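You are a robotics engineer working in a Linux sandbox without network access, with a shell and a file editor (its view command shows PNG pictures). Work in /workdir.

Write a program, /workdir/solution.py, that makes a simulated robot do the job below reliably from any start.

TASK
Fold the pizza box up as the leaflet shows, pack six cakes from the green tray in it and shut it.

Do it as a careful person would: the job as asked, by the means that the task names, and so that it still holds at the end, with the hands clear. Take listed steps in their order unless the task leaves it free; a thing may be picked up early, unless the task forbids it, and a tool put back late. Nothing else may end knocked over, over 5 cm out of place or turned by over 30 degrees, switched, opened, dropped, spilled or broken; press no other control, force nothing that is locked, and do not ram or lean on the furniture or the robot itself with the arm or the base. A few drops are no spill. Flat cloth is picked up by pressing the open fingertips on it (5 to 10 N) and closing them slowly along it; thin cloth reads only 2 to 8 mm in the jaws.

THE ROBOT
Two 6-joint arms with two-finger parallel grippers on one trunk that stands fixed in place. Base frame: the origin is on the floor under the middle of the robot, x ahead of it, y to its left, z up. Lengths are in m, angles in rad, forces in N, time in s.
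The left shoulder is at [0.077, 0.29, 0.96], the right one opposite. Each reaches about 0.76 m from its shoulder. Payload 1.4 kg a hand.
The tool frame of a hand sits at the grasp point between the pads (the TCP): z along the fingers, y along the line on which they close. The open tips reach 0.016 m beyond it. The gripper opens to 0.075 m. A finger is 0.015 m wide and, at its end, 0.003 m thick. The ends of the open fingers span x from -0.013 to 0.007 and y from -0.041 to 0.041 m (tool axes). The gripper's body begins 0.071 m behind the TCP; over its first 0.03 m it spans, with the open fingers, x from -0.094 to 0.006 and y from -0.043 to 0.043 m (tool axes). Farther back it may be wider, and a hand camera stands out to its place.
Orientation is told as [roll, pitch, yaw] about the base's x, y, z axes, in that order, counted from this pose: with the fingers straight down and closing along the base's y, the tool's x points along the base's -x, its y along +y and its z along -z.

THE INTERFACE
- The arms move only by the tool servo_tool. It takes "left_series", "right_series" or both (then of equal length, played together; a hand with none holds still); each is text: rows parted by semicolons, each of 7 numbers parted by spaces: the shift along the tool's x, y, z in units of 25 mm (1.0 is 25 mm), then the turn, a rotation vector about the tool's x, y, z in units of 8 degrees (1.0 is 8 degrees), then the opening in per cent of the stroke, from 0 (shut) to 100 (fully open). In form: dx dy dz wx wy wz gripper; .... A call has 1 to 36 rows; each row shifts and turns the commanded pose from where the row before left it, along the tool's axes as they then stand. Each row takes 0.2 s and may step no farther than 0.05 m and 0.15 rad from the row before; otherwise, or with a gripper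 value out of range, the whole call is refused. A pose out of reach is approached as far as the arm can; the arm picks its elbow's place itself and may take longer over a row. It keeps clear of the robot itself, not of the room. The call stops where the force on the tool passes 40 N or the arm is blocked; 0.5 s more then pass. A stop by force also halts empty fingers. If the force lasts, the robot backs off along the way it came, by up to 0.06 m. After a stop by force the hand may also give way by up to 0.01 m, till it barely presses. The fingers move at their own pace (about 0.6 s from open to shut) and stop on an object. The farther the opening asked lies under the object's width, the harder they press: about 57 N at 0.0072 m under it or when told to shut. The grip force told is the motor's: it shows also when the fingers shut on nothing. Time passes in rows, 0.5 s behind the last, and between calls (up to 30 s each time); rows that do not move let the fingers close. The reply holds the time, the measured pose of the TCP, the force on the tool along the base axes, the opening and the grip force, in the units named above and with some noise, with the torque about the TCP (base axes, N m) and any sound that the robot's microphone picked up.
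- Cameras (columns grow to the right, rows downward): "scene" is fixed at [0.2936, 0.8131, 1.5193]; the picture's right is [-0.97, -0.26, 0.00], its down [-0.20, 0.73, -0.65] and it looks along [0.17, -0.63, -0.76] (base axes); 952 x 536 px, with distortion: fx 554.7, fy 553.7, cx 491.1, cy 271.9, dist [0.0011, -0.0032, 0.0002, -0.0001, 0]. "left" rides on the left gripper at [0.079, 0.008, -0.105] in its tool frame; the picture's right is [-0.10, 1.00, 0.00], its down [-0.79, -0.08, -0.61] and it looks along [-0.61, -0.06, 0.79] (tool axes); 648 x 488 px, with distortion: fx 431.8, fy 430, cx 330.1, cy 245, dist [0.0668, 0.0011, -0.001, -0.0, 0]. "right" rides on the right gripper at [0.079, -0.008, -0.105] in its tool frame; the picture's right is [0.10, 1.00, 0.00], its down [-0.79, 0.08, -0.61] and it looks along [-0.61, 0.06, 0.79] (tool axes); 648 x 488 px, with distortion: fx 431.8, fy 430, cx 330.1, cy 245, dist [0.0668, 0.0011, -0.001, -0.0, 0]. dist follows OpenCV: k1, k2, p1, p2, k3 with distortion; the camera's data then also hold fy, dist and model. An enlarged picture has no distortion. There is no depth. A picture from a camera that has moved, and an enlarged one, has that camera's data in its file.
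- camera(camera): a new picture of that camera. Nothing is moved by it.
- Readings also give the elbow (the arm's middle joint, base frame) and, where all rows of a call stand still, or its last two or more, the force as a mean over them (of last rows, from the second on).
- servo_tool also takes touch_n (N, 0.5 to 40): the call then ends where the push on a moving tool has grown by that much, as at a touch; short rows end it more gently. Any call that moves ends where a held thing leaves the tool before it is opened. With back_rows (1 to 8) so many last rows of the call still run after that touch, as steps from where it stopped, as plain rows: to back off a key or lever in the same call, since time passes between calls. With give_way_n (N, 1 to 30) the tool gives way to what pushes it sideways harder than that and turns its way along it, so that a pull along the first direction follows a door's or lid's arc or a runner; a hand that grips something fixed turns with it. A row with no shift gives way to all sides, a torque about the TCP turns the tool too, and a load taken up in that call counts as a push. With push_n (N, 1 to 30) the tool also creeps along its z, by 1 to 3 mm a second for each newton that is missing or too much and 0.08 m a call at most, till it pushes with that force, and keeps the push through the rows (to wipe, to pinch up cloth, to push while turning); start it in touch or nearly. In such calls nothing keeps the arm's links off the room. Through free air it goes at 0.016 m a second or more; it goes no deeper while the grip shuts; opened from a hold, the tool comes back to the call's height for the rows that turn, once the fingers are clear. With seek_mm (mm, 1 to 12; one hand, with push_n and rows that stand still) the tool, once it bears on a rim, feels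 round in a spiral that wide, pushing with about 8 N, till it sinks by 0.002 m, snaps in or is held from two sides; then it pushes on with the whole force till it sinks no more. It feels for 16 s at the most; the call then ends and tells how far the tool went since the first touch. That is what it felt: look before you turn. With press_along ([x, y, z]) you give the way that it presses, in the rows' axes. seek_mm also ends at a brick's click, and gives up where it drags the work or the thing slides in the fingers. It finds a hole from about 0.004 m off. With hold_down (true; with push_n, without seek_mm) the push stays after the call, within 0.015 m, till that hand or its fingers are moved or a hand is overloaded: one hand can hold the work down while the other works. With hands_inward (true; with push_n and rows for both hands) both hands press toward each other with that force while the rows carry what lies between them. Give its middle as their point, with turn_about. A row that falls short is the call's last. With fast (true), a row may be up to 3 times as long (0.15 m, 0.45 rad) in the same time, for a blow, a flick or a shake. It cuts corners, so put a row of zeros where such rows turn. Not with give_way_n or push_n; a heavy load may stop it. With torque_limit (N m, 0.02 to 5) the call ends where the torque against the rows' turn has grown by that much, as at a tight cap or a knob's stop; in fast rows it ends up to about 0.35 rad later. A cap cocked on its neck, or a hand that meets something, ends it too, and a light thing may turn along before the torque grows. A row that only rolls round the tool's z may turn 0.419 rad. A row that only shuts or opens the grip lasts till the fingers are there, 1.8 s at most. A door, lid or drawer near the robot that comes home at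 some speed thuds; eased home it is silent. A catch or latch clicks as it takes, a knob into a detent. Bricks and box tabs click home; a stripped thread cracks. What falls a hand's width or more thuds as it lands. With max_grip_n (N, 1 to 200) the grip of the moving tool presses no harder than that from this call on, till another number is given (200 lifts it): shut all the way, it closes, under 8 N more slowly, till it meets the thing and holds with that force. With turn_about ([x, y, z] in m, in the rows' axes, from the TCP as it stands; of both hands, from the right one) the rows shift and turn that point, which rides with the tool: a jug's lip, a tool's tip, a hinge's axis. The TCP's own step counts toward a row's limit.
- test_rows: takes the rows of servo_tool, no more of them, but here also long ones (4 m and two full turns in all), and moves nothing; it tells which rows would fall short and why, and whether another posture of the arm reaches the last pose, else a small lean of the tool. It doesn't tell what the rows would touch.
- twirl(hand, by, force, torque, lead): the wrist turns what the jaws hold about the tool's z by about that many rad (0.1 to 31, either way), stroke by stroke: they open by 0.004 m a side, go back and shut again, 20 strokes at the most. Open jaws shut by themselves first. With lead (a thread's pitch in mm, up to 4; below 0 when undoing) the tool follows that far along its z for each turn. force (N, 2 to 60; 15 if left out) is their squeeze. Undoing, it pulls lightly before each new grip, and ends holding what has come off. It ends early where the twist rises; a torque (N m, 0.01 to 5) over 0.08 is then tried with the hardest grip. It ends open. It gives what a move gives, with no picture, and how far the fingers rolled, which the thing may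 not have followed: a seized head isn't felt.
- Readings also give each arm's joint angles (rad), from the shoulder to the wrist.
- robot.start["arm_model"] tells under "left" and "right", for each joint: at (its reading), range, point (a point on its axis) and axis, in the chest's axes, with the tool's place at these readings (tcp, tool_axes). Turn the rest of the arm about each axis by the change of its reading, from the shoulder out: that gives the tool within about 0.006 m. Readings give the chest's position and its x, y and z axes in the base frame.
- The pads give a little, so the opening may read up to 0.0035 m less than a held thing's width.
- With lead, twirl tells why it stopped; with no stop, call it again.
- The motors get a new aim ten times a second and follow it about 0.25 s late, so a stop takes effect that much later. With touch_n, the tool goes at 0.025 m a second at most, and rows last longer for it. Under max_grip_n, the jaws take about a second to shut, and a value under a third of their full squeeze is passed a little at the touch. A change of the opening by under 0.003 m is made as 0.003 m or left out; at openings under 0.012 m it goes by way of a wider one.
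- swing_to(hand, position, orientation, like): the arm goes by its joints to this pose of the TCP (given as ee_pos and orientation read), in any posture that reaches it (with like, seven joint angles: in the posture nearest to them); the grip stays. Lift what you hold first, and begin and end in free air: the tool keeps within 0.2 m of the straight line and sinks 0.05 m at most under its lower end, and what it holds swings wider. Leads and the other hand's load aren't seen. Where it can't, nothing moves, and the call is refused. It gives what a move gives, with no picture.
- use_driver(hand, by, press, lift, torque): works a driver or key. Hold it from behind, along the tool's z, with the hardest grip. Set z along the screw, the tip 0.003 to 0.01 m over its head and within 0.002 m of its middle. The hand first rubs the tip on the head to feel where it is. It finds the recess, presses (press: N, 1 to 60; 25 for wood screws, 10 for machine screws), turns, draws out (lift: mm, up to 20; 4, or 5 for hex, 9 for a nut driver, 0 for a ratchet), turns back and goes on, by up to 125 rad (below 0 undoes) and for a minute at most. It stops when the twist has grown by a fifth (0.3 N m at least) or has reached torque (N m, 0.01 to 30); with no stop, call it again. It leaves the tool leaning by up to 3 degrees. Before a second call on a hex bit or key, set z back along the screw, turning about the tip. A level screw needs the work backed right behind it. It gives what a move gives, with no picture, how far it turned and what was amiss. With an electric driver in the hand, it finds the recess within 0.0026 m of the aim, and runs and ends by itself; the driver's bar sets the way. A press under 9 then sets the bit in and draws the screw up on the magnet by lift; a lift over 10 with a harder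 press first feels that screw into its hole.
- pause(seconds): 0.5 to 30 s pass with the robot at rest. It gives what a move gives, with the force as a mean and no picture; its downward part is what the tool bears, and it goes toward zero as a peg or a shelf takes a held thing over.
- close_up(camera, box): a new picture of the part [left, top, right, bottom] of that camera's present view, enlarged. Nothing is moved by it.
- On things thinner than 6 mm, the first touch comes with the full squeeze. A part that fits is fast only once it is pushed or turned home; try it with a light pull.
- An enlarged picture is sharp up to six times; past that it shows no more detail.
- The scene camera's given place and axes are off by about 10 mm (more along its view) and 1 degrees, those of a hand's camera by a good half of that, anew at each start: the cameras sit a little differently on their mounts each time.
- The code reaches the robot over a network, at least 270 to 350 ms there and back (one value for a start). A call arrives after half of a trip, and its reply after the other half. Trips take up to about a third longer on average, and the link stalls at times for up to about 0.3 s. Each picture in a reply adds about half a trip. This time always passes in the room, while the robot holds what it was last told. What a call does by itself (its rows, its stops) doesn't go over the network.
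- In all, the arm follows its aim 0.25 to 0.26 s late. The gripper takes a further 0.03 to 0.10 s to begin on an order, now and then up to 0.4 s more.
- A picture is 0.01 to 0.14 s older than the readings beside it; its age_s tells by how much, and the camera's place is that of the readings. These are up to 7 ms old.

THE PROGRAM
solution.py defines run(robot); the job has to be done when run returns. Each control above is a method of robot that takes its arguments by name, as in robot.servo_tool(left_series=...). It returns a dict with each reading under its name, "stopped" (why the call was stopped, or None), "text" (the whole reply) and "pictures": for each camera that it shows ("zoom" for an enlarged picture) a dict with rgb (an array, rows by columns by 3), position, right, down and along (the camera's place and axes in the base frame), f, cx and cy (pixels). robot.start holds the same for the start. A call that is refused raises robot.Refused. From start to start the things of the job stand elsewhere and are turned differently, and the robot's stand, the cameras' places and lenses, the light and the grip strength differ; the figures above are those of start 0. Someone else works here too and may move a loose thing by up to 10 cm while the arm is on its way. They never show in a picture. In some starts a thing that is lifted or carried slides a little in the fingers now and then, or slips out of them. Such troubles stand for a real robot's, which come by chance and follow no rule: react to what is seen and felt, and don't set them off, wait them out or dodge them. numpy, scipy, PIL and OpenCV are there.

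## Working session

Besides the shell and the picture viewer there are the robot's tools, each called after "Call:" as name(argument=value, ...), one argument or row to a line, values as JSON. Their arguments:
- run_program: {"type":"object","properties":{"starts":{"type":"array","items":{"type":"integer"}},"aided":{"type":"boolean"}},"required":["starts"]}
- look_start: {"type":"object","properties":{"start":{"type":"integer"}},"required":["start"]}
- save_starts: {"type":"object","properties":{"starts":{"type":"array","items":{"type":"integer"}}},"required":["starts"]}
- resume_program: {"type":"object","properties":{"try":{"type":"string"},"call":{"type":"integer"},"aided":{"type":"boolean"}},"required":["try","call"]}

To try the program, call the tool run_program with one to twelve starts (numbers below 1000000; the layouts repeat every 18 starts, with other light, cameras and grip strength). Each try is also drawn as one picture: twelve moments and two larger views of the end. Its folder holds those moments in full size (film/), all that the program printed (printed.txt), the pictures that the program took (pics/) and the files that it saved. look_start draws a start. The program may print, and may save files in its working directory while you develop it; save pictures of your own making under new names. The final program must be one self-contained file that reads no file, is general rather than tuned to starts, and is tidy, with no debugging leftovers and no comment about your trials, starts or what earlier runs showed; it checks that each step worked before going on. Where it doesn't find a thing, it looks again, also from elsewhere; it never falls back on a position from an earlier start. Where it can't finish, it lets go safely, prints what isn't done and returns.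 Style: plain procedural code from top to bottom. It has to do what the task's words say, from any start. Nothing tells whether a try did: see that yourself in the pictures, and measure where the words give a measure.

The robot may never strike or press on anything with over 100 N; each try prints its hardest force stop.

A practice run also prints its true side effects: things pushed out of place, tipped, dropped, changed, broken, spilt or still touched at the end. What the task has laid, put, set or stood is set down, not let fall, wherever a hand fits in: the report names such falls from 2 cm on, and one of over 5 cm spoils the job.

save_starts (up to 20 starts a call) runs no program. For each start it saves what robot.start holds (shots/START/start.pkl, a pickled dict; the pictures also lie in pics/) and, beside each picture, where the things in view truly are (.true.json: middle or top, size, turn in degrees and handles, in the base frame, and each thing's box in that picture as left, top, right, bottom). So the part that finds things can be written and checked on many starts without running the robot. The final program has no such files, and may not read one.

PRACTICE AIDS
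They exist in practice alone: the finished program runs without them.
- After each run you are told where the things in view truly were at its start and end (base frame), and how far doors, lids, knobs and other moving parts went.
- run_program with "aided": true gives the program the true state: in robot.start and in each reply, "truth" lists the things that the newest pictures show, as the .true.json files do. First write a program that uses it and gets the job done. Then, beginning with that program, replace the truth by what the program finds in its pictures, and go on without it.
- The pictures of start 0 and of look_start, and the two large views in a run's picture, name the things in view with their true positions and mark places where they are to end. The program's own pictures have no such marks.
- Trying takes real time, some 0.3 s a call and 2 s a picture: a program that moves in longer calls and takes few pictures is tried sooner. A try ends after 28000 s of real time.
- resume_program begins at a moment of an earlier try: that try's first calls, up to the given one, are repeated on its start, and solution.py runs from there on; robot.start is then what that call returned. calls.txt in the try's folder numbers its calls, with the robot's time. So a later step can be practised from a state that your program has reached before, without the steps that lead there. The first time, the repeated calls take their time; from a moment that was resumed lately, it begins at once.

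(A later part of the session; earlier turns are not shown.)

```bash
cd /workdir && cat dev/mot.py dev/act.py
```

```text
S = {'left end': 0.65}
FRICTION = np.array([0.0035, 0.015, 0.011, 0.012, 0.009, 0.008])
FLEX = np.array([0.0005, 0.0005, 0.00025])


def pose(tip, R, grip=0.0, push=(0, 0, 0), twist=(0, 0, 0)):
    """What a hand is to do: fingertip place, axes, opening (m), and the force and torque it is to exert."""
    return np.array(tip, float), R, grip, np.array([*push, *twist], float)


def measured(hand):
    return true_pose(hand, *read_pose(S['reply'], hand))


def resync(hand, grip):
    S['aim', hand] = pose(*measured(hand), grip)
    S['sent', hand] = read_pose(S['reply'], hand)
    S['slack', hand] = np.zeros(6)


def begin(robot):
    S['robot'], S['reply'] = robot, robot.start
    for hand in HANDS:
        resync(hand, min(0.075, robot.start[hand + '_grip_width']))


def readings(hand, aim):
    """The joint readings at which the hand truly is at this pose, and their margin to a limit."""
    q, margin = joints(hand, aim[0] - X[hand][6:9], aim[1])
    q = q - X[hand][:6]
    return q, min(margin + 0.1, joints(hand, *chain(hand, q)[:2])[1])


def strained(hand, aim, slack=0.0):
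    """The pose to ask of the soft arm so that it comes to `aim` and pushes as wanted there."""
    q = readings(hand, (aim[0] + FLEX * aim[3][:3], aim[1]))[0]
    tip, _, points, axes = chain(hand, q)
    torque = np.cross(axes, tip - points) @ aim[3][:3] + axes @ aim[3][3:]
    return pose(*chain(hand, q + torque / STIFFNESS + slack)[:2], aim[2])


def command(hand, aim):
    moved = readings(hand, aim)[0] - readings(hand, S['aim', hand])[0]
    S['slack', hand] = np.clip(S['slack', hand] + 3 * moved, -FRICTION, FRICTION)
    return strained(hand, aim, S['slack', hand])[:2]


def between(a, b, step, turn):
    w = Rotation.from_matrix(a[1].T @ b[1]).as_rotvec()
    n = int(np.ceil(max(1e-6, np.linalg.norm(b[0] - a[0]) / step, np.linalg.norm(w) / turn, np.linalg.norm(b[3][:3] - a[3][:3]) / 3)))
    return [(a[0] + (b[0] - a[0]) * k, a[1] @ Rotation.from_rotvec(w * k).as_matrix(), a[2] + (b[2] - a[2]) * k, a[3] + (b[3] - a[3]) * k)
            for k in np.arange(1, n + 1) / n]


def through(hand, poses, step=0.03, turn=0.1):
    poses = [S['aim', hand], *poses]
    return [p for a, b in zip(poses, poses[1:]) for p in between(a, b, step, turn)]


def row(hand, aim):
    (a, A), (b, B) = S['sent', hand], command(hand, aim)
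    shift = A.T @ (b - B @ TIP - a + A @ TIP)
    turn = Rotation.from_matrix(A.T @ B).as_rotvec()
    part = min(1.0, 0.049 / max(np.linalg.norm(shift), 1e-9), 0.148 / max(np.linalg.norm(turn), 1e-9))
    B = A @ Rotation.from_rotvec(turn * part).as_matrix()
    S['sent', hand], S['aim', hand] = (a - A @ TIP + A @ shift * part + B @ TIP, B), aim
    return ' '.join('%.5f' % x for x in [*shift * part / 0.025, *np.degrees(turn * part) / 8, np.clip(aim[2] / 0.00075, 0, 100)])


def play(paths, carrying=False, **options):
    """Runs the hands along their lists of poses, while a hand that has none keeps up its push; False if the robot stopped or fell short."""
    paths = {hand: paths.get(hand, [S['aim', hand]]) for hand in HANDS if hand in paths or S['aim', hand][3].any()}
    done, n = 0, max(len(path) for path in paths.values())
    paths = {hand: path + path[-1:] * (n - len(path)) for hand, path in paths.items()}
    check(paths)
    while done < n:
        series = {hand + '_series': ';'.join(row(hand, aim) for aim in path[done:done + 36]) for hand, path in paths.items()}
        reply = S['reply'] = S['robot'].servo_tool(**series, **options)
        log()
        S['clicks'] = S.get('clicks', 0) + reply['text'].count('click')
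        if reply['stopped'] or 'commanded pose' in reply['text'] or 'out of reach' in reply['text']:
            for hand in HANDS:
                if reply['stopped'] or hand + ' hand' in reply['text']:
                    resync(hand, S['aim', hand][2])
            slipped = re.search(r'row (\d+).*left the tool', reply['stopped'] or '')
            if carrying or not slipped:
                return False
            rest = {hand: path[done + int(slipped[1]) - 1:] for hand, path in paths.items()}
            return play({hand: path[:1] * 2 + path for hand, path in rest.items()}, **options)
        done += 36
    return True


def go(hand, *poses, step=0.03, turn=0.1, wait=0, **options):
    return play({hand: through(hand, poses, step, turn) + [poses[-1]] * wait}, **options)


FINGER_BALLS = [(-0.003, 0.003, -0.006, 0.006), (-0.012, 0.007, -0.03, 0.011), (-0.012, 0.012, -0.062, 0.016), (-0.04, 0.01, -0.062, 0.014),
                (-0.072, 0.01, -0.075, 0.013), (-0.01, 0.025, -0.095, 0.018), (-0.075, 0.025, -0.095, 0.018)]
HAND_BALLS = [(x, y, -0.105, 0.021) for x in (-0.014, -0.074) for y in (-0.024, 0.024)] + [
    (-0.044, 0, -0.135, 0.032), (-0.044, 0, -0.17, 0.034), (0.087, 0, -0.13, 0.024), (0.04, 0, -0.135, 0.01)]


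def spheres(hand, aim):
    """Balls (x, y, z, radius) that cover the arm at this pose, from the fingertips to the shoulder."""
    tip, R, gap = aim[:3]
    _, _, points, axes = chain(hand, joints(hand, tip, R)[0])
    balls = np.array([(x, side * (y + gap / 2), z, r) for x, y, z, r in FINGER_BALLS for side in (-1, 1)] + HAND_BALLS)
    balls[:, :3] = tip + balls[:, :3] @ R.T
    arm = [points[4] + axes[4] * 0.05 * np.sign(axes[4] @ (points[1] - points[0] + UP * 0.02))]
    arm += [points[k] + (points[k - 1] - points[k]) * (i + 1) / n for k, n in ((4, 2), (3, 6), (2, 6)) for i in range(n)]
    return np.vstack([balls, np.c_[arm, np.full(len(arm), 0.036)]])


def claimed(hand, aim):
    """The balls where the robot takes the arm to be when it is sent to this pose."""
    return spheres(hand, strained(hand, aim))


def apart(a, b):
    return (cdist(a[:, :3], b[:, :3]) - a[:, 3:] - b[:, 3]).min()


def off_card(balls, frames=None):
    turns, shifts = frames or panel_frames()
    local = np.einsum('kji,nkj->nki', turns, balls[:, None, :3] - shifts)
    return (np.linalg.norm(local - np.clip(local, *BOUNDS), axis=2) - balls[:, 3:]).min()


def off_trunk(balls, rise=0.0):
    """The room that the balls leave to the trunk's front plate, also while they rise by so much, and to the left end of the work place."""
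    plate = np.hypot(np.maximum(balls[:, 0] - 0.16, 0), np.maximum(abs(balls[:, 2] + rise / 2 - 0.865) - 0.025 - rise / 2, 0))
    return (np.minimum(plate, S['left end'] - balls[:, 1]) - balls[:, 3])[:-8].min()


GAZE = unit([-0.36, 0.0, 0.93])
EYE = np.array([0.079, 0.0, -0.121])
OPEN = 0.075
PARK = {'left': np.array([0.24, 0.5, 0.98]), 'right': np.array([0.28, -0.3, 0.92])}


def facing(x):
    """Axes of an upright tool whose x points this way."""
    return np.array([unit(x), cross(-UP, unit(x)), -UP]).T


def outward(hand, point):
    return unit((point - SHOULDER[hand]) * [1, 1, 0])


def on_box(u, v, z=0.0):
    origin, B = box_frame()
    return origin + B @ [u, v, z]


def margin(hand, *poses):
    return min(readings(hand, aim)[1] for aim in poses)


def eased(hand, aim, pivot=None, limit=60):
    """The pose, leaned toward the shoulder about its tip or a pivot as far as the arm needs to reach it."""
    pivot = aim[0] if pivot is None else pivot
    turns = (rot(cross(outward(hand, aim[0]), UP), lean) for lean in range(0, limit + 1, 2))
    poses = ((pivot + T @ (aim[0] - pivot), T @ aim[1], *aim[2:]) for T in turns)
    return next((p for p in poses if margin(hand, p) > 0.05), aim)


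def viewing(hand, point, R, distance=0.3):
    return eased(hand, pose(point - R @ (EYE + GAZE * distance), R, OPEN), point)


def other(hand):
    return HANDS[hand == 'left']


def raised(hand, aim, height):
    return eased(hand, pose([*aim[0][:2], max(aim[0][2], TABLE + height)], aim[1], aim[2]))


def parked(hand):
    return pose(PARK[hand], facing(-outward(hand, PARK[hand])), S['aim', hand][2])


def route(hand, aim):
    """A way through free air to this pose, and the room that it leaves beyond what is needed."""
    start, rest, frames = pose(*S['aim', hand][:3]), claimed(other(hand), S['aim', other(hand)]), panel_frames()

    def room(p):
        balls = spheres(hand, p)
        return np.array([apart(claimed(hand, p), rest) - 0.04, off_card(balls, frames) - 0.025, off_trunk(balls) - 0.015,
                         (balls[:, 2] - balls[:, 3]).min() - TABLE - 0.05, margin(hand, p) * 0.1])

    excused = np.minimum(np.minimum(room(start), room(aim)) - 0.003, 0)
    best = -np.inf, None
    for stops in [[]] + [[raised(hand, p, height) for p in (start, aim)] for height in (0.15, 0.22, 0.3)] + [
            [raised(hand, start, height), parked(hand), raised(hand, aim, height)] for height in (0.1, 0.3)]:
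        q = [joints(hand, *p[:2])[0] for p in [start, *stops, aim]]
        way = [pose(*chain(hand, a + (b - a) * k)[:2], aim[2]) for a, b in zip(q, q[1:])
               for k in np.linspace(0, 1, 2 + int(np.linalg.norm((b - a) * [1.3, 1.3, 1, 1, 1, 1]) / 0.13))[1:]]
        best = max(best, (min((room(p) - excused).min() for p in way), way), key=lambda option: option[0])
        if best[0] >= 0:
            break
    return best[::-1]


def park(hand):
    go(hand, *route(hand, parked(hand))[0], step=0.045, turn=0.145)


def make_room(hand, aim, needed=False):
    """Parks the other arm if it is idle and in the way of this pose."""
    idle = S['aim', other(hand)]
    if not idle[3].any() and (needed or apart(claimed(hand, aim), claimed(other(hand), idle)) < 0.033):
        park(other(hand))


def travel(hand, aim, *then, **options):
    """Goes to a pose through free air, and on through further poses in straight lines."""
    make_room(hand, aim, route(hand, aim)[1] < 0)
    way, room = route(hand, aim)
    if room < -0.005: print('  tight route', hand, round(room * 1000))
    return go(hand, *way, *then, step=0.045, turn=0.145, **options)


def picture(name):
    reply = {**S['reply'], **S['robot'].camera(camera=name)}
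    logpic(name, reply)
    return reply


def zoomed(point, size):
    """An enlarged view of the scene camera round this point."""
    x, y = project(S['scene'], point)
    half = size * S['scene']['f'] / np.linalg.norm(point - S['scene']['position'])
    box = np.clip([x - 1.77 * half, y - half, x + 1.77 * half, y + half], 0, [951, 535] * 2)
    reply = {**S['reply'], **S['robot'].close_up(camera='scene', box=box.astype(int).tolist())}
    logpic('zoom', reply)
    return view_of('scene', reply['pictures']['zoom'], reply)


def survey(hand, shots, scene=None):
    """Calibrates an arm from pictures of the box, each given as (u, v, roll, lean sideways, lean to the shoulder)."""
    replies = []
    for u, v, roll, sideways, back in shots:
        point = on_box(u / 1000, v / 1000)
        out = outward(hand, point)
        aim = viewing(hand, point, rot(out, sideways) @ rot(cross(out, UP), back) @ rot(UP, roll) @ facing(-out))
        if aim[0][0] > 0.26 and travel(hand, aim, wait=1):
            replies.append(picture(hand))
    quality = calibrate(hand, replies, scene)
    S['aim', hand] = pose(*measured(hand), OPEN)
    print('calibrated', hand, len(replies), round(quality, 2), np.round(X[hand] * 1000))
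    return quality


def crease(name, place):
    """A point on the table under a panel's hinge, the way from its parent to it, and its width."""
    outline = PANELS[name][1]
    along = unit(outline[1] - outline[0])
    out = cross(UP, along)
    point = (outline[0] + outline[1]) / 2 + np.abs(along) * place
    return on_box(*point[:2]), box_frame()[1] @ out, ((outline - outline[0]) @ out).max()
```

```bash
cd /workdir && sed -n 1,215p dev/two.py
```

```text
SPRINGBACK = [0, 13, 17, 29, 40, 54, 71, 102, 119, 144, 160], [0, 0, 3, 10, 16, 24, 34, 51, 63, 79, 94]
CREASE_MOMENT = 1.3


class Trouble(Exception):
    pass


def springs_back(name, peak):
    X[name] = np.maximum(X[name], np.interp(peak, *SPRINGBACK))


def lift(hand, height=0.075):
    aim = pose(*S['aim', hand][:3])
    above = raised(hand, aim, max(height, aim[0][2] - TABLE + 0.04))
    make_room(hand, above)
    go(hand, aim, above)


def hovering(hand, aim, distance=0.08):
    return eased(hand, pose(aim[0] - aim[1][:, 2] * distance, *aim[1:3]))


def hardest(hand, aim, direction, most=18.0):
    """The hardest push this way that the soft arm gives at this pose without taking itself for blocked."""
    (a, A, *_), (b, B, *_) = (strained(hand, pose(*aim[:3], unit(direction) * force)) for force in (0, 10))
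    return unit(direction) * min(most, 1.0 / np.linalg.norm(b - a), 3.6 / Rotation.from_matrix(A.T @ B).magnitude())


def stances(hand, spots, against, angles={}):
    """Poses in which the shut fingers can press on the card at these spots, each with its merit."""
    frames, found = panel_frames(angles), []
    for spot in spots:
        point = on_box(*(*spot, 0.003)[:3])
        out = outward(hand, point)
        for back, sideways, roll in itertools.product((-15, 0, 15, 28, 40), (-30, -15, 0, 15, 30), range(-100, 101, 40)):
            aim = pose(point, rot(cross(out, UP), back) @ rot(out, sideways) @ rot(UP, roll) @ facing(-out))
            reach = margin(hand, aim)
            if reach > 0.05:
                balls = spheres(hand, aim)
                room = min(off_card(balls[2:], frames), 0.015) + min(off_trunk(balls, 0.1), 0.02) + min((balls[14:, 2] - balls[14:, 3]).min() - TABLE, 0.05)
                if room > 0.06 and off_card(balls[2:], frames) > 0.004:
                    aim = pose(*aim[:3], against + hardest(hand, aim, -UP))
                    found.append((min(reach, 0.25) * 0.15 - np.hypot(back, sideways) * 0.0002 + 2 * room - 0.003 * aim[3][2], aim))
    return found


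def team_up(works, spots, against, angles):
    """The best pair of a work, given as (hand, merit, poses, particulars), and a hold for the other hand."""
    pairs, frames = [], panel_frames()
    for hand in {work[0] for work in works}:
        holder = other(hand)
        holds = [(merit, aim, claimed(holder, raised(holder, aim, 0.075)), np.vstack([claimed(holder, aim), spheres(holder, aim)]))
                 for merit, aim in stances(holder, spots, against, angles)]
        rated = [(merit + np.interp(margin(hand, *poses), [-1, 0.04, 0.2], [-2, 0.012, 0.06]) + 3 * min(off_card(spheres(hand, poses[1])[8:], frames), 0.012), poses, how)
                 for worker, merit, poses, how in works if worker == hand]
        for merit, poses, how in sorted(rated, key=lambda work: -work[0])[:14]:
            waiting, busy = claimed(hand, poses[0]), np.vstack([balls(hand, p) for p in poses for balls in (claimed, spheres)[:1 + p[3].any()]])
            merit += 2 * min(min(off_trunk(spheres(hand, p), 0.05) for p in poses), 0.02)
            for worth, aim, over, down in holds:
                spin = max(abs(cross(p[0] - aim[0], p[3])[2]) for p in poses)
                room = min(apart(over, waiting), apart(down, busy), 0.045)
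                pairs.append((merit + worth + 3 * room - 0.2 * max(spin - 0.25, 0), hand, how, aim, poses))
    _, hand, how, aim, poses = max(pairs, key=lambda pair: pair[0])
    plan_info(hand, how, aim, poses)
    return hand, how, aim, poses[0]


def press(hand, aim):
    go(hand, raised(hand, aim, aim[0][2] - TABLE + 0.015))
    return go(hand, pose(*aim[:3]), pose(*aim[:3], UP * aim[3][2] * 0.7), aim, step=0.006)


def get_ready(works, spots, against=np.zeros(3), angles={}):
    """Brings both hands over their places and looks; returns the working hand, the particulars of its work and the hold."""
    hand, how, stance, first = team_up(works, spots, against, angles)
    travel(hand, first)
    travel(other(hand), raised(other(hand), stance, max(0.075, stance[0][2] - TABLE + 0.03)))
    look()
    return hand, how, stance


def drag(place):
    """Both hands press on the card and slide it to this place (x, y, turn)."""
    def path(aim):
        start, turn = box_frame()[0], place[2] - X['box'][2]
        points = [start + k * (np.array([*place[:2], TABLE]) - start) + turned(UP * turn * k) @ (aim[0] - start) for k in np.linspace(0, 1.3, 16)]
        pull = (points[-1] - points[0]) / max(np.linalg.norm(points[-1] - points[0]), 0.03)
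        return [eased(hand, pose(point, aim[1], 0, (0.4 * pull - UP) * 8), limit=20) for point in points]

    hand = 'left'
    works = [(hand, merit, [raised(hand, aim, 0.075), *path(aim)[::15]], aim) for merit, aim in stances(hand, [(-0.04, 0.15), (-0.04, 0.19)], np.zeros(3))]
    _, first, second = get_ready(works, [(-0.05, -0.02), (-0.02, -0.02)])
    paths = {}
    for hand, aim in zip(HANDS, (first, second)):
        paths[hand] = path(aim)
        press(hand, pose(*aim[:3], -UP * 8))
    play({hand: through(hand, path[:1]) [-1:] + path + path[-1:] * 3 for hand, path in paths.items()}); show('dragged', HANDS)
    X['box'] = np.array(place, float)
    play({hand: [pose(*path[-1][:3], -UP * 4)] * 2 for hand, path in paths.items()})
    let_go()


def section(name, place, sign, sideways, way=1):
    """An upright plane across a crease of the base: a point under the crease, the way outward, the axes of a tool that closes in it."""
    outline = PANELS[name][1]
    along = unit(outline[1] - outline[0])
    out = box_frame()[1] @ cross(UP, along) * way
    R = rot(out, sideways) @ facing(sign * cross(out, UP))
    return on_box(*((outline[0] + outline[1]) / 2 + np.abs(along) * place)[:2], max(-0.006 * R[2, 0], 0.01 * R[2, 0])), out, R


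def finger(plane, s, z, push=0.0, down=0.0, gap=0.07, lean=4.0, which=1):
    """The pose that has the outer fingertip (or the inner one) at s beyond the crease and z over the table, and pushes inward and down."""
    point, out, R = plane
    T = rot(cross(UP, out), lean)
    return pose(point + out * s + UP * z - which * T @ out * gap / 2, T @ R, gap, -out * push - UP * down)


def fingertip(hand, plane, which=1):
    """Where that fingertip has got to in the plane."""
    point, out, _ = plane
    tip, R = measured(hand)
    tip = tip - FLEX * S['aim', hand][3][:3] + which * R[:, 1] * np.sign(R[:, 1] @ out) * S['reply'][hand + '_grip_width'] / 2
    return np.array([out, UP]) @ (tip - point)


def catch_path(plane, width, force, resistance, top):
    """Carries an edge up by friction till the crease has given way."""
    path = []
    for a in np.radians(top) * np.linspace(0, 1, 23) ** 1.35:
        along, across = force * np.cos(a), resistance * min(1, 0.12 + a / 0.24)
        path.append(finger(plane, width * np.cos(a), width * np.sin(a), along * np.cos(a) + across * np.sin(a), along * np.sin(a) - across * np.cos(a)))
    return path


def feel_table(hand, plane, s):
    """Sets the outer finger on the table and returns the plane with the height that it felt."""
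    go(hand, finger(plane, s, 0.015))
    go(hand, finger(plane, s, 0), finger(plane, s, 0, 0, 4), step=0.006, wait=1); info('table', hand, plane)
    return plane[0] + UP * np.clip(fingertip(hand, plane)[1], -0.006, 0.008), *plane[1:]


def catch_edge(name, width, way, force, top, spots, onward=lambda plane: [], angles={}):
    """Lifts the edge that lies this far from a crease, outward or across the base, while the other hand holds the card down beyond it."""
    resistance = CREASE_MOMENT * np.linalg.norm(np.diff(PANELS[name][1][:2], axis=0)) / width + 0.2
    works = []
    for hand, *how in itertools.product(HANDS, (-0.045, -0.015, 0.015), (-1, 1), range(-36, 37, 6), [way]):
        plane = section(name, *how)
        poses = [eased(hand, finger(plane, width + 0.01, 0.08)), *catch_path(plane, width, force, resistance, top)[::11], *onward(plane)[::-5]]
        works.append((hand, -0.001 * abs(how[2]) - 0.1 * abs(how[0]), poses, how))
    hand, how, stance = get_ready(works, spots, plane[1] * force * 0.45, angles)
    press(other(hand), stance)
    point, out, R = plane = feel_table(hand, section(name, *how), width + 0.01)
    go(hand, finger(plane, width, 0, 3, 2), finger(plane, width, 0, force, 2), step=0.005, wait=2); info('edge', hand, plane)
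    plane = point + out * np.clip(fingertip(hand, plane)[0] - width, -0.006, 0.006), out, R
    path = catch_path(plane, width, force, resistance, top)
    play({hand: path}); info('carried', hand, plane)
    return hand, plane, path


def break_side(where):
    """Breaks a side's crease: one hand holds that side flat, the other lifts the opposite edge of the blank."""
    name, width, sign = where + ' side', 0.2539, 1 if where == 'far' else -1
    hand, plane, path = catch_edge(name, width, -1, 6, 33, [(sign * 0.119, v) for v in (-0.06, -0.035, -0.01, 0.015)])
    s, z = fingertip(hand, plane)
    if np.hypot(s, z) > width - 0.013:
        springs_back(name, np.degrees(np.arctan2(z, s)))
        play({hand: path[-2:4:-2] + [finger(plane, width + 0.012, 0.012)]})
    let_go(); true_angles(); show('broken r%.0f' % (np.hypot(s, z) * 1000))


def sweep_pose(plane, width, angle, resistance):
    """Holds a flap at this angle: up to upright with the finger's face behind its edge, from there with the tip on its back."""
    a = np.radians(angle)
    depth = np.interp(angle, [90, 130], [0.014, 0.009])
    if angle <= 90:
        push = resistance * np.interp(angle, [20, 90], [1.6, 1])
        return finger(plane, width * np.cos(a) + 0.001, max(0.002, width * np.sin(a) - depth), push, (push * np.sin(a) - resistance) * np.cos(a),
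                      np.interp(angle, [50, 90], [0.07, 0.03]))
    radius, force = width - depth, resistance * width / (width - depth)
    return finger(plane, radius * np.cos(a) + HALF_CARD * np.sin(a), HALF_CARD + radius * np.sin(a) - HALF_CARD * np.cos(a),
                  force * np.sin(a), -force * np.cos(a), 0.03)


def last_push(hand, plane, width, peak, resistance):
    """A side that is to stay upright has to be pressed hard against its stop."""
    aim = sweep_pose(plane, width, peak, resistance)
    return pose(*aim[:3], hardest(hand, aim, -0.42 * plane[1] - UP, 15.0)) if peak > 130 else aim


def raise_flap(name, width, peak, places, spots):
    """Raises a flap of the base whose edge is off the table while the other hand holds the base down."""
    resistance = CREASE_MOMENT * np.linalg.norm(np.diff(PANELS[name][1][:2], axis=0)) / width
    works = []
    for hand, *how in itertools.product(HANDS, places, (-1, 1), range(-36, 37, 6)):
        plane = section(name, *how)
        poses = [eased(hand, finger(plane, width + 0.01, 0.08)), finger(plane, 0.02, width + 0.035, gap=0.04), *(sweep_pose(plane, width, a, resistance) for a in (10, 50, 90)), last_push(hand, plane, width, peak, resistance)]
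        works.append((hand, -0.001 * abs(how[2]) - 0.1 * abs(how[0]), poses, how))
    hand, how, stance = get_ready(works, spots, plane[1] * resistance * 0.7)
    press(other(hand), stance)
    now = X[name][0]
    plane = feel_table(hand, section(name, *how), width * np.cos(np.radians(now)) + 0.01)
    go(hand, *(sweep_pose(plane, width, a, resistance * min(1, 0.1 + (a - now) / 25)) for a in np.linspace(now, min(peak - 6, 138), 24)),
       last_push(hand, plane, width, peak, resistance), step=0.02, wait=3)
    for _ in range(4):
        if peak > 130 and fingertip(hand, plane)[1] > 0.0245:
            info('dwell', hand, plane); go(hand, S['aim', hand], wait=2)
    s, z = fingertip(hand, plane)
    reached = np.degrees(np.arctan2(z - HALF_CARD, s) - HALF_CARD / width); info('reached %.0f F%.0f' % (reached, np.linalg.norm(S['aim', hand][3])), hand, plane)
    springs_back(name, reached)
    now = X[name][0]
    go(hand, *(sweep_pose(plane, width, a, resistance * k) for a, k in zip(np.linspace(reached, min(now, 90), 6), np.linspace(1, 0, 6))),
```

```bash
cd /workdir && sed -n 215,420p dev/two.py; cat dev/dbg.py; cat dev/e27.py dev/mock.py dev/old_wall.py
```

```text
    go(hand, *(sweep_pose(plane, width, a, resistance * k) for a, k in zip(np.linspace(reached, min(now, 90), 6), np.linspace(1, 0, 6))),
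       finger(plane, width * np.cos(np.radians(now)) + 0.014, width * np.sin(np.radians(now)) - 0.008, gap=0.04)); info('off', hand, plane)
    let_go(); true_angles(); show(name)


def let_go():
    hands = sorted(HANDS, key=lambda hand: -S['aim', hand][3][2])
    go(hands[1], pose(*S['aim', hands[1]][:3], -UP * 3))
    for hand in hands:
        lift(hand)


def fold_side(where):
    sign = 1 if where == 'near' else -1
    raise_flap(where + ' side', 0.0509, 148, (-0.045, -0.015, 0.015), [(sign * u, v) for u in (0.055,) for v in (-0.06, -0.035, -0.01, 0.015)])


def grasping(hand, name, point, R, gap, angles):
    """The pose of a hand that holds a panel by its faces; point and axes are told for the flat blank."""
    turns, shifts = panel_frames(angles)
    k = NAMES.index(name)
    return eased(hand, pose(turns[k] @ point + shifts[k], turns[k] @ R, gap), limit=10)


def bend_tab(name, point, directions, peak, spots, gap=0.035, leanings=({},)):
    """The left hand takes a panel by its faces, with the fingers in one of these directions, and turns it in about its crease.
    Meanwhile it may lean the panels that bear it to other angles."""
    hand, outline = 'left', PANELS[name][1]
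    axis, point = unit(outline[1] - outline[0]), np.array([*point, HALF_CARD])

    def turning(R, first, leaning, n):
        return [grasping(hand, name, point + R[:, 0] * 0.004, R, 0, {name: first + (peak - first) * k, **{
            other: X[other][0] + (angle - X[other][0]) * min(1, 1.5 * k) for other, angle in leaning.items()}}) for k in np.linspace(0, 1, n)]

    def path(R, ahead, leaning, n):
        first = grasping(hand, name, point + R[:, 0] * 0.004, rot(axis, ahead) @ R, gap, {})
        return [hovering(hand, first, 0.06), first, *turning(R, X[name][0] + max(ahead, 0), leaning, n)]

    works = []
    for (rank, into), sign, ahead, (give, leaning) in itertools.product(enumerate(directions), (-1, 1), (0, -12, 12, 24, 36), enumerate(leanings)):
        R = np.array([cross(sign * UP, into), sign * UP, into]).T
        works.append((hand, -0.0005 * abs(ahead) - 0.004 * (rank + give), path(R, ahead, leaning, 6), (R, ahead, leaning, rank, give, sign)))
    hand, (R, ahead, leaning, *_), stance = get_ready(works, spots)
    press(other(hand), stance)
    poses = path(R, ahead, leaning, 21)
    go(hand, hovering(hand, poses[1], 0.04), poses[1], step=0.02, wait=1)
    go(hand, poses[2], wait=4); picture('right'); show('grip', [hand])
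    go(hand, *poses[3:], turn=0.14, wait=2); picture('right'); show('peak', [hand])
    springs_back(name, peak)
    poses = turning(R, X[name][0], leaning, 10)[::-1]
    go(hand, *poses, turn=0.14)
    go(hand, pose(*poses[-1][:2], 0.025), wait=2)
    go(hand, hovering(hand, S['aim', hand], 0.035))
    let_go(); picture('right'); true_angles(); show(name)


WALL_TOP = [(u, -0.077, 0.055) for u in (-0.06, -0.03, 0, 0.03, 0.06)]


def fold_ear(where, end):
    u, v = (1 if where == 'far' else -1), (1 if end == 'back' else -1)
    spots = [(-u * 0.07, -0.17), (-u * 0.03, -0.17)] if end == 'front' else WALL_TOP
    bend_tab('%s %s ear' % (where, end), (u * 0.127, v * 0.116), [rot(UP, -u * v * tilt) @ [-u, 0, 0] for tilt in (0, 12, -12, 24)], 148, spots)


def fold_wing(where):
    u = 1 if where == 'far' else -1
    bend_tab(where + ' wing', (u * 0.124, 0.25), [rot(UP, -u * tilt) @ [0, -1, 0] for tilt in (27, 20, 34, 13)], 158, WALL_TOP, 0.055,
             [{}, {'back wall': 21, 'lid': 41}, {'back wall': 16, 'lid': 30}])


def fold_lid_flap():
    bend_tab('lid flap', (0, 0.305), [rot(UP, tilt) @ [0, -1, 0] for tilt in (0, 20, -20, 40, -40)], 125, WALL_TOP, 0.055,
             [{'back wall': 18, 'lid': 34}, {'back wall': 14, 'lid': 26}, {'back wall': 10, 'lid': 20}])


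def tip_base(name):
    """Breaks the crease of the front or back wall: one hand holds that wall flat, the other lifts the base by a side."""
    v = 1 if name == 'back wall' else -1

    def path(hand, where, place, sign, tilt):
        u = 1 if where == 'far' else -1
        R = rot(UP, tilt) @ np.array([(0, -sign * u, 0), (0, 0, sign), (-u, 0, 0)]).T
        tip, R = grasping(hand, where + ' side', np.array([u * 0.132, place, HALF_CARD]), R, 0, {})[:2]
        point, out, _ = section(name, 0, 1, 0)
        turns = [(rot(cross(UP, out), a), min(1, a / 14)) for a in np.linspace(0, 40, 13)]
        return [pose(tip, R, 0.035)] + [eased(hand, pose(point + T @ (tip - point), T @ R, 0, T @ UP * 2.8 * k), limit=10) for T, k in turns]

    works = []
    for hand, *how in itertools.product(HANDS, ('near', 'far'), (-0.025 * v, -0.055 * v), (-1, 1), (-30, -15, 0, 15, 30)):
        poses = path(hand, *how)
        works.append((hand, -0.0005 * abs(how[3]), [hovering(hand, poses[0], 0.06), *poses[::5], poses[-1]], how))
    hand, how, stance = get_ready(works, [(0, v * 0.099)])
    press(other(hand), stance)
    poses = path(hand, *how)
    go(hand, hovering(hand, poses[0], 0.04), poses[0], step=0.02, wait=1)
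    go(hand, poses[1], wait=3); show('grip', [hand])
    go(hand, *poses[1:], wait=2); show('tipped', [hand])
    springs_back(name, 27)
    go(hand, *poses[-2:0:-1])
    go(hand, poses[0], wait=2)
    let_go(); true_angles(); show(name)


def raise_front():
    tip_base('front wall')
    raise_flap('front wall', 0.1065, 90, (-0.02, 0, 0.02), [(u, 0.025) for u in (-0.04, -0.015, 0.015, 0.04)])


def roll_pose(plane, wall, fold, moment, gap=0.03):
    """The inner finger holds the inner wall bent over by `fold` from the front wall, pressing as steeply as friction lets it."""
    w, f, radius = np.radians(wall), np.radians(wall + fold), 0.044
    steep = f + np.radians(np.interp(fold, [0, 25, 80, 105], [0, 17, 17, 5]))
    return finger(plane, 0.051 * np.cos(w) + radius * np.cos(f) + 0.003 * np.sin(f), HALF_CARD + 0.051 * np.sin(w) + radius * np.sin(f) - HALF_CARD * np.cos(f),
                  moment / radius * np.sin(steep), -moment / radius * np.cos(steep), gap, np.interp(wall + fold, [110, 165], [10, -8]), -1)


def tuck_pose(plane, fold):
    """Bends the inner wall down by this angle with the inner finger while the outer one backs the front wall."""
    f = np.radians(fold)
    s = -0.004 - 0.037 * np.cos(f) - HALF_CARD * np.sin(f)
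    return finger(plane, s, 0.0525 - 0.037 * np.sin(f) + HALF_CARD * np.cos(f), np.interp(fold, [0, 25, 50], [-1, -2, 0]), np.interp(fold, [0, 45, 80], [8.5, 6, 3]),
                  np.interp(fold, [25, 50], [0.016, 0.003]) - s, np.interp(fold, [0, 25], [-8, 0]), -1)


def roll_path(plane):
    """Breaks the wall top's crease against the ears, lets them spring back, and rolls the inner wall over them and down."""
    now, width = X['front wall'][0], 0.1065
    path = [finger(plane, width * np.cos(np.radians(now)) + 0.022, width * np.sin(np.radians(now)) - 0.016, 0, 0, 0.03, 10, -1)]
    for knots, n in [([(now + 5, 0, 0.02), (86, 5, 0.13)], 8), ([(88, 10, 0.18), (91, 27, 0.28), (90, 70, 0.29)], 12),
                     ([(88, 62, 0.2), (66, 36, 0.06)], 4), ([(70, 44, 0.1), (80, 72, 0.28), (80, 102, 0.36, 0.055)], 12)]:
        knots = np.array([(*knot, 0.03)[:4] for knot in knots])
        path += [roll_pose(plane, *(np.interp(k, np.arange(len(knots)), column) for column in knots.T)) for k in np.linspace(0, len(knots) - 1, n)]
    return path + [tuck_pose(plane, fold) for fold in np.linspace(5, 80, 16)]


def roll_front():
    works = []
    for hand, *how in itertools.product(HANDS, (-0.03, 0, 0.03), (-1, 1), range(-42, 43, 6)):
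        path = roll_path(section('front wall', *how))
        works.append((hand, -0.001 * abs(how[2]) - 0.1 * abs(how[0]), [raised(hand, path[0], 0.12)] + path[::9] + path[-1:], how))
    hand, how, stance = get_ready(works, [(u, v) for u in (-0.05, 0, 0.05) for v in (0.02, 0.04)], box_frame()[1][:, 1] * -2)
    plane = section('front wall', *how)
    press(other(hand), stance)
    path = roll_path(plane)
    go(hand, raised(hand, path[0], 0.12), path[0], wait=1); info('behind', hand, plane, -1)
    for i in range(1, len(path), 4):
        go(hand, *path[i:i + 4]); info('roll %.0f' % (S['reply'][hand + '_grip_width'] * 1000), hand, plane, -1)
    seat_tabs(hand, plane)


def seat_tabs(hand, plane):
    """One hand pinches the double wall and lets it slip while the other presses on its top, till the tabs click into their slots."""
    holder, pinch = other(hand), finger(plane, -0.0035, 0.015, 0, 2, 0.004, 0, 0)
    go(hand, pinch, wait=5); info('shut %.1f' % (S['reply'][hand + '_grip_width'] * 1000), hand, plane, -1)
    busy = claimed(hand, pinch)
    options = [(merit + 0.06 * abs(aim[1][:, 0] @ plane[1]) + 3 * min(apart(claimed(holder, p), busy) for p in (aim, raised(holder, aim, 0.08))).clip(None, 0.045), aim)
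               for merit, aim in stances(holder, [(u, -0.077, 0.055) for u in (-0.07, -0.045, 0.045, 0.07)], np.zeros(3))]
    stance = max(options, key=lambda option: option[0])[1]
    plan_info(hand, [], stance, [pinch])
    lift(holder, 0.08)
    travel(holder, raised(holder, stance, 0.08))
    press(holder, stance)
    S['clicks'] = 0
    for _ in range(4):
        go(hand, pinch, wait=3)
        go(hand, pose(*pinch[:2], 0.022, pinch[3][:3]), wait=4); show('slipped')
        if S['clicks'] >= 2:
            break
    let_go(); true_angles(); show('seated')


def holding_lid(plane, wall, lid, gap=0.0, depth=0.065, pull=0.0, push=0.0):
    """Holds the lid by its faces from above, pulls along it and pushes across it; the plane is that of the lid's crease in the flat blank."""
    w, a, radius = np.radians(wall), np.radians(wall + lid), 0.1963 - depth
    return finger(plane, 0.051 * (np.cos(w) - 1) + radius * np.cos(a), HALF_CARD + 0.051 * np.sin(w) + radius * np.sin(a),
                  push * np.sin(a) - pull * np.cos(a), -push * np.cos(a) - pull * np.sin(a), gap, 90 - wall - lid, 0)


def lid_pull(plane):
    """The lid's crease is the weaker one, so the back wall is raised by a pull along the lid."""
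    return [holding_lid(plane, wall, 101 - wall, 0, 0.065, np.interp(wall, [10, 30, 70], [2, 4, 4.5]), np.interp(wall, [10, 70], [0.5, 2])) for wall in range(10, 71, 4)]


def raise_lid():
    width, resistance = 0.1963, 1.0
    hand, plane, _ = catch_edge('lid', width, 1, 7, 62, [(u, v) for u in (-0.06, -0.04, -0.02) for v in (-0.025, -0.01, 0.005)], lid_pull, {'back wall': 65, 'lid': 45})
    go(hand, eased(hand, finger(plane, 0.13, 0.19)), finger(plane, 0.21, 0.13), finger(plane, 0.21, 0.03)); info('freed', hand, plane)
    go(hand, *(sweep_pose(plane, width, a, resistance) for a in np.linspace(12, 112, 24)), step=0.015, wait=1); picture('right'); info('swept', hand, plane)
    go(hand, holding_lid(plane, 8, 90, 0.03), step=0.012)
    path = lid_pull(plane)
    go(hand, holding_lid(plane, 8, 90), wait=4); picture('right'); info('grasped %.1f' % (S['reply'][hand + '_grip_width'] * 1000), hand, plane, 0)
    for i in range(0, len(path), 8):
        go(hand, *path[i:i + 8], wait=1); picture("right"); info('lid', hand, plane, 0)
    X['back wall'][0], X['lid'][0] = 26, 52
    go(hand, holding_lid(plane, 50, 42), holding_lid(plane, 26, 54), step=0.012)
    go(hand, holding_lid(plane, 26, 54, 0.05), wait=2)
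    go(hand, eased(hand, holding_lid(plane, 26, 54, 0.05, -0.025)))
    go('right', pose(*S['aim', 'right'][:3])); lift('right'); picture('right'); true_angles(); show('lid up')


import pickle, copy
LOG = []
STRICT = True
PICS = []
np.set_printoptions(suppress=True, linewidth=200)
def dump():
    pickle.dump(dict(LOG=LOG, PICS=PICS), open('log.pkl', 'wb'))
def state():
    return copy.deepcopy(({k: v for k, v in S.items() if isinstance(k, tuple) or k == 'keep'}, X))
def log():
    r = S['reply']
    extra = [l for l in r['text'].split('\n') if not l.startswith(('time', 'left_', 'right_', 'chest', 'left joints', 'right joints', 'stops so far')) or 'stopped' in l]
    if ''.join(extra): print('  >>', ' '.join(extra)[:260])
    if 'out of reach' in r['text']:
        S['short'] = S.get('short', 0) + 1
        if S['short'] > 3: raise SystemError('too many short rows')
    if r['stopped'] and STRICT and 'left the tool' not in r['stopped']:
        LOG.append(({k: v for k, v in r.items() if k != 'pictures'}, *state())); dump(); raise SystemError('stopped')
    LOG.append(({k: v for k, v in r.items() if k != 'pictures'}, *state())); dump()
def logpic(name, r):
    if 'truth' in r: S['reply'] = dict(S['reply'], truth=r['truth'])
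    PICS.append((name, {k: v for k, v in r.items() if k != 'pictures'}, *state())); dump()
def truth():
    return {t['name'].replace('pizza box ', '').replace('left', 'near').replace('right', 'far').replace('lid wing', 'wing'): t for t in S['reply'].get('truth', []) if t['name'] != 'cake'}
def true_angles():
    if MOCK: return
    for n, t in truth().items():
        if n in X and 'now' in t: X[n] = np.array([float(t['now'])])
def show(tag='', hands=()):
    T = truth(); r = S['reply']; s = '%s t=%.0f' % (tag, r['time'] if 'time' in r else -1)
    if 'pizza box' in T:
        b = T['pizza box']; b = '%.0f,%.0f,%.0f/%s' % (*np.multiply(b['centre'][:2], 1000), b['yaw'], b['tilt'])
        if b != S.get('shownbox'): s += ' box ' + b
        S['shownbox'] = b
    ab = lambda n: ''.join(w[0] for w in n.split()).upper()
    s += ' ' + ' '.join('%s=%.0f' % (ab(n), t['now']) for n, t in T.items() if 'now' in t and abs(t['now'] - S.get('shown' + n, 0)) > 1.4 and not S.update({'shown' + n: t['now']}))
    for h in hands:
        p, R = measured(h); o, B = box_frame(); a = S['aim', h]
        s += ' | %s d%s r%s F%s g%.0f' % (np.round(B.T @ (p - o) * 1000).astype(int), np.round(B.T @ (p - a[0]) * 1000).astype(int), np.round(B.T @ Rotation.from_matrix(R @ a[1].T).as_rotvec(degrees=True)).astype(int), np.round(B.T @ r[h + '_wrist_force']).astype(int), r[h + '_grip_width'] * 1000)
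    print(s)
def at(uvz, R, g=0, push=(0, 0, 0)):
    o, B = box_frame()
    return pose(o + B @ np.array(uvz, float) / 1000, B @ R, g / 1000, B @ np.array(push, float))
def tool(yaw, lean_dir=0, lean=0):
    a = np.radians(lean_dir)
    return rot([-np.sin(a), np.cos(a), 0], lean) @ rot([0, 0, 1], yaw) @ DOWN
def setup(robot):
    begin(robot)
    S['scene'] = view_of('scene', robot.start['pictures']['scene'], robot.start)
    X['box'] = np.array([0.44, 0.18, 0.0]); search_box(S['scene'], 0.24, 0.9, 0.008)
    refine([S['scene']], {'box': BOX_DOUBT, 'scene': SCENE_DOUBT}, (7, 4, 3))
    survey('left', [(0, -90, 0, 0, 15), (60, -60, -85, 0, 25), (-60, 40, -85, 0, -15), (0, 110, 0, 30, 0), (0, 60, 0, -30, 0), (60, 200, 85, 0, 25), (-60, 100, 85, 0, -15), (0, 260, 0, 0, 0)], S['scene'])
def peek(hand, uvz, R, zoom=True):
    p = on_box(*np.array(uvz) / 1000)
    travel(hand, viewing(hand, p, R), wait=1)
    if zoom: zoomed(on_box(0, 0.04), 0.2)
    r = picture(hand); true_angles()
    v = view_of(hand, r['pictures'][hand], r)
    search_box(v, 0.03, 0.12, 0.004); refine([v], {'box': BOX_DOUBT, 'wobble': WOBBLE}, (10, 6, 3))
    print('peek', np.round(X['box'] * [1000, 1000, 57.3], 1), np.round(support(v), 2)); X['wobble'] = np.zeros(6)
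def resume(robot, run):
    import json
    D = pickle.load(open('/workdir/runs/%s/log.pkl' % run, 'rb'))
    r, St, Xs = min(D['LOG'], key=lambda l: abs(l[0]['time'] - robot.start['time']))
    print('resumed', r['time'], robot.start['time'])
    S.update(St); X.update(Xs); S['robot'], S['reply'] = robot, robot.start
    s0 = pickle.load(open('/workdir/shots/%s/start.pkl' % run.split('start')[1], 'rb'))
    S['scene'] = view_of('scene', s0['pictures']['scene'], s0); log()
MOCK = False
def check(paths):
    if not MOCK: return
    n = max(len(p) for p in paths.values()); P = {h: paths.get(h, [S['aim', h]] * n) for h in HANDS}
    c = [apart(spheres('left', strained('left', a)), spheres('right', strained('right', b))) for a, b in zip(P['left'], P['right'])]
    if min(c) < 0.03: import traceback; print('CLOSE %.0f at %d/%d' % (min(c) * 1000, np.argmin(c), n), list(paths), [f.name for f in traceback.extract_stack()[-6:-2]])
    c = [apart(spheres('left', a), spheres('right', b)) for a, b in zip(P['left'], P['right'])]
    if min(c) < 0.03: print('NEAR %.0f at %d/%d' % (min(c) * 1000, np.argmin(c), n))
    for h, p in paths.items():
        m = [readings(h, a)[1] for a in p]
        if min(m) < 0.02: print('REACH', h, np.round(min(m), 2), np.argmin(m), n, np.round(joints(h, *p[np.argmin(m)][:2])[0], 2))
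        low = min((C[14:, 2] - C[14:, 3]).min() for C in (spheres(h, a) for a in p)) - TABLE
        if low < 0.03: print('LOW', h, round(low * 1000))
        d = [off_card(spheres(h, a)[8:]) for a in p]
        if min(d) < 0.006: print('CARD', h, round(min(d) * 1000), np.argmin(d), n)
        plate = min(off_trunk(spheres(h, a)) for a in p)
        if plate < 0.015: print('PLATE', h, round(plate * 1000))
NOVISION = False
def plan_info(hand, how, aim, poses):
    if not MOCK and not S.get('plans'): return
    h = other(hand); busy = np.vstack([spheres(hand, strained(hand, p)) for p in poses])
    hw = [x if isinstance(x, str) else round(float(x), 3) for x in how if np.ndim(x) == 0]
    print('plan', hand, hw, 'm%.2f' % margin(hand, *poses), '| hold', np.round(box_frame()[1].T @ (aim[0] - on_box(0, 0)) * 1000).astype(int)[:2], 'lean%.0f' % np.degrees(np.arccos(-aim[1][2, 2])), 'm%.2f' % margin(h, aim), 'apart%.0f' % (apart(spheres(h, strained(h, aim)), busy) * 1000), 'card%.0f' % (off_card(spheres(h, aim)[2:]) * 1000), 'F%.0f' % aim[3][2])
def info(tag, hand, plane, which=1):
    if MOCK: return
    F = S['reply'][hand + '_wrist_force']
    show('%s %s F%s' % (tag, np.round(fingertip(hand, plane, which) * 1000).astype(int), np.round(np.array([plane[1], UP]) @ F).astype(int)))
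def look():
    if MOCK: return
    views = []
    for h in HANDS:
        r = picture(h); true_angles(); views.append(view_of(h, r['pictures'][h], r))
    zoomed(on_box(0, 0.04, 0.03), 0.2); true_angles()
    b = truth()['pizza box']; t = np.array([*b['centre'][:2], np.radians(b['yaw'])]); t[2] = (t[2] + 1.57) % np.pi - 1.57
    X['box'] = t + S.get('gauge', [-0.004, -0.004, 0]); refine(views, {'box': np.array([0.003, 0.003, 0.02])}, (8, 5, 3))
    show('look %s %s' % (np.round((X['box'] - t) * [1000, 1000, 57.3], 1), np.round([support(v)[1] for v in views], 2)))


def run(robot):
    resume(robot, '059_start3'); true_angles(); S['plans'] = True; S['left end'] = 0.186 + 0.49
    look()
    raise_lid()
    fold_wing('near'); fold_wing('far'); fold_lid_flap(); look()
"""dry run: perfect arms, the box is drawn where the program believes it is"""
import sys,pickle,os,numpy as np,cv2
from scipy.spatial.transform import Rotation as Ro
os.chdir('/tmp'); G={'__name__':'sol'}; exec(compile(open('/workdir/solution.py').read(),'solution.py','exec'),G)
class Robot:
    class Refused(Exception): pass
    def __init__(s,k):
        s.start=pickle.load(open(f'/workdir/shots/{k}/start.pkl','rb')); s.start.pop('truth',None); s.r={k:v for k,v in s.start.items() if k!='pictures'}; s.r.update(text='',stopped=None); s.t=0; s.n=0; s.pics=0
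    def servo_tool(s,**k):
        s.n+=1
        for h in G['HANDS']:
            if h+'_series' in k:
                tip,R=G['read_pose'](s.r,h); p=tip-R@G['TIP']; rows=k[h+'_series'].split(';'); assert len(rows)<=36
                for row in rows:
                    x=np.array(row.split(),float); assert np.isfinite(x).all(); p=p+R@x[:3]*.025; R=R@G['turned'](np.radians(x[3:6]*8))
                s.r=dict(s.r,**{h+'_ee_pos':list(p),h+'_orientation':list(Ro.from_matrix(R@G['DOWN'].T).as_euler('xyz')),h+'_grip_width':x[6]*.00075})
        s.t+=len(rows)*.2+.9; s.r['time']=s.t; return dict(s.r,pictures={})
    def draw(s,c,name):
        im=np.zeros_like(c['rgb']); im[:]=(120,80,50); v=G['view_of'](name,dict(c,rgb=im),s.r); eye=G['lens'](v)[0]
        P=[G['placed'](o,np.full(len(o),k)) for k,(_,o) in enumerate(G['PANELS'].values())]
        for p in sorted(P,key=lambda p:-np.linalg.norm(p.mean(0)-eye)+10*p[:,2].mean()):
            n=G['unit'](np.cross(p[1]-p[0],p[-1]-p[0])); cv2.fillPoly(im,[np.clip(G['project'](v,p),-9999,9999).round().astype(np.int32)],tuple(float(a*(.75+.25*abs(n[2]))) for a in (200,170,120)))
        if name!='scene':
            tip,R=G['read_pose'](s.r,name)
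            for o,q in zip(G['FINGER_OUTLINES'][::1 if name=='left' else -1],G['project'](dict(v,name='scene'),tip+G['FINGER_ENDS']@R.T)): cv2.fillPoly(im,[np.int32(np.multiply(o,[1 if name=='left' else -1,1])+q)],(30,30,30))
        s.pics+=1; s.t+=.6; return dict(c,rgb=im)
    def camera(s,camera):
        c=dict(s.start['pictures'][camera])
        if camera!='scene':
            t0,R0=G['read_pose'](s.start,camera); t,R=G['read_pose'](s.r,camera); C=R@R0.T
            c['position']=t+C@(np.array(c['position'])-t0)
            for k in ('right','down','along'): c[k]=C@c[k]
        return dict(text='',stopped=None,pictures={camera:s.draw(c,camera)})
    def close_up(s,camera,box):
        c=dict(s.start['pictures'][camera]); k=952/(box[2]-box[0]); c.update(f=c['f']*k,fy=c['f']*k,cx=(c['cx']-box[0])*k,cy=(c['cy']-box[1])*k,dist=(0,0))
        return dict(text='',stopped=None,pictures={'zoom':s.draw(c,camera)})
    def pause(s,seconds): s.t+=seconds; return dict(s.r,pictures={})
G['dump']=lambda:None; G['MOCK']=True; G['show']=G['info']=lambda t='',*a:print('-',t)
real_measured=G['measured']; G['measured']=lambda h: G['S']['aim',h][:2] if ('aim',h) in G['S'] and np.abs(G['S']['aim',h][3]).max()>0 else real_measured(h)
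r=Robot(int(sys.argv[1]) if len(sys.argv)>1 else 3)
def fake(robot,run):
    D=pickle.load(open('/workdir/runs/%s/log.pkl'%run,'rb')); T=float([l.split()[1] for l in open('/workdir/runs/%s/calls.txt'%run) if l.split()[0]==sys.argv[2]][0])
    rr=min(D['LOG'],key=lambda l:abs(l[0]['time']-T))[0]; robot.start=dict(rr,pictures=robot.start['pictures']) ; s0=robot.start; robot.r=dict(rr,text='',stopped=None); robot.t=T; real(robot,run); robot.start=pickle.load(open(f'/workdir/shots/{sys.argv[1]}/start.pkl','rb'))
if len(sys.argv)>2: real=G['resume']; G['resume']=fake
G['run'](r); print('mock: time %.0f calls %d pics %d'%(r.t,r.n,r.pics))
def behind_wall(plane, wall, force, radius=0.034):
    """The shut fingers touch the back wall's outside and push on it; the plane is that of the lid's crease in the flat blank."""
    w, steep = np.radians(wall), np.radians(max(wall, 40))
    return finger(plane, radius * np.cos(w) + 0.0045 * np.sin(w) - 0.051, HALF_CARD + radius * np.sin(w) - 0.0045 * np.cos(w),
                  force * np.sin(steep), -force * np.cos(steep), 0, 55, 0)


def wall_push(plane):
    """Carries the lid's edge up on the side of the shut fingers, goes down its back and in under the back wall, and pushes that upright."""
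    way = [finger(plane, s, z, push, down, 0, lean, 0) for s, z, push, down, lean in [
        (0.21, 0.13, 0, 0, 20), (0.21, 0.04, 0, 0, 32), (0.168, 0.026, 0, 0, 42), (0.147, 0.081, 0.5, -1, 45), (0.108, 0.129, 1, -1, 50), (0.066, 0.156, 1.3, -0.5, 55),
        (0.05, 0.1, 1, 0, 55), (0.04, 0.05, 1, 0, 55), (0.025, 0.003, 1, 2, 55), (0.005, 0.003, 2, 3, 55), (-0.01, 0.003, 4, 2, 55)]]
    return way + [behind_wall(plane, wall, np.interp(wall, [20, 45], [4.5, 7])) for wall in range(20, 86, 5)]


def raise_lid():
    hand, plane, _ = catch_edge('lid', 0.1963, 1, 7, 62, [(u, v) for u in (-0.06, -0.04, -0.02) for v in (-0.035, -0.025, -0.01)], wall_push, {'back wall': 85, 'lid': 28})
    path = wall_push(plane)
    go(hand, eased(hand, finger(plane, 0.15, 0.19)), *path[:8], step=0.02); picture('right'); info('down', hand, plane, 0)
    for i in range(8, len(path), 3):
        go(hand, *path[i:i + 3], step=0.008); picture("right"); info('lid', hand, plane, 0)
    go(hand, path[-1], wait=2); picture("right"); info('lid', hand, plane, 0)
    go(hand, *(pose(*p[:3]) for p in path[:15:-2]), finger(plane, 0.05, 0.035, 0, 0, 0, 55, 0), finger(plane, 0.11, 0.09, 0, 0, 0, 45, 0), eased(hand, finger(plane, 0.14, 0.18, 0, 0, 0, 20, 0)))
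    X['back wall'][0], X['lid'][0] = 40, 22
    let_go(); true_angles(); show('lid up')
```

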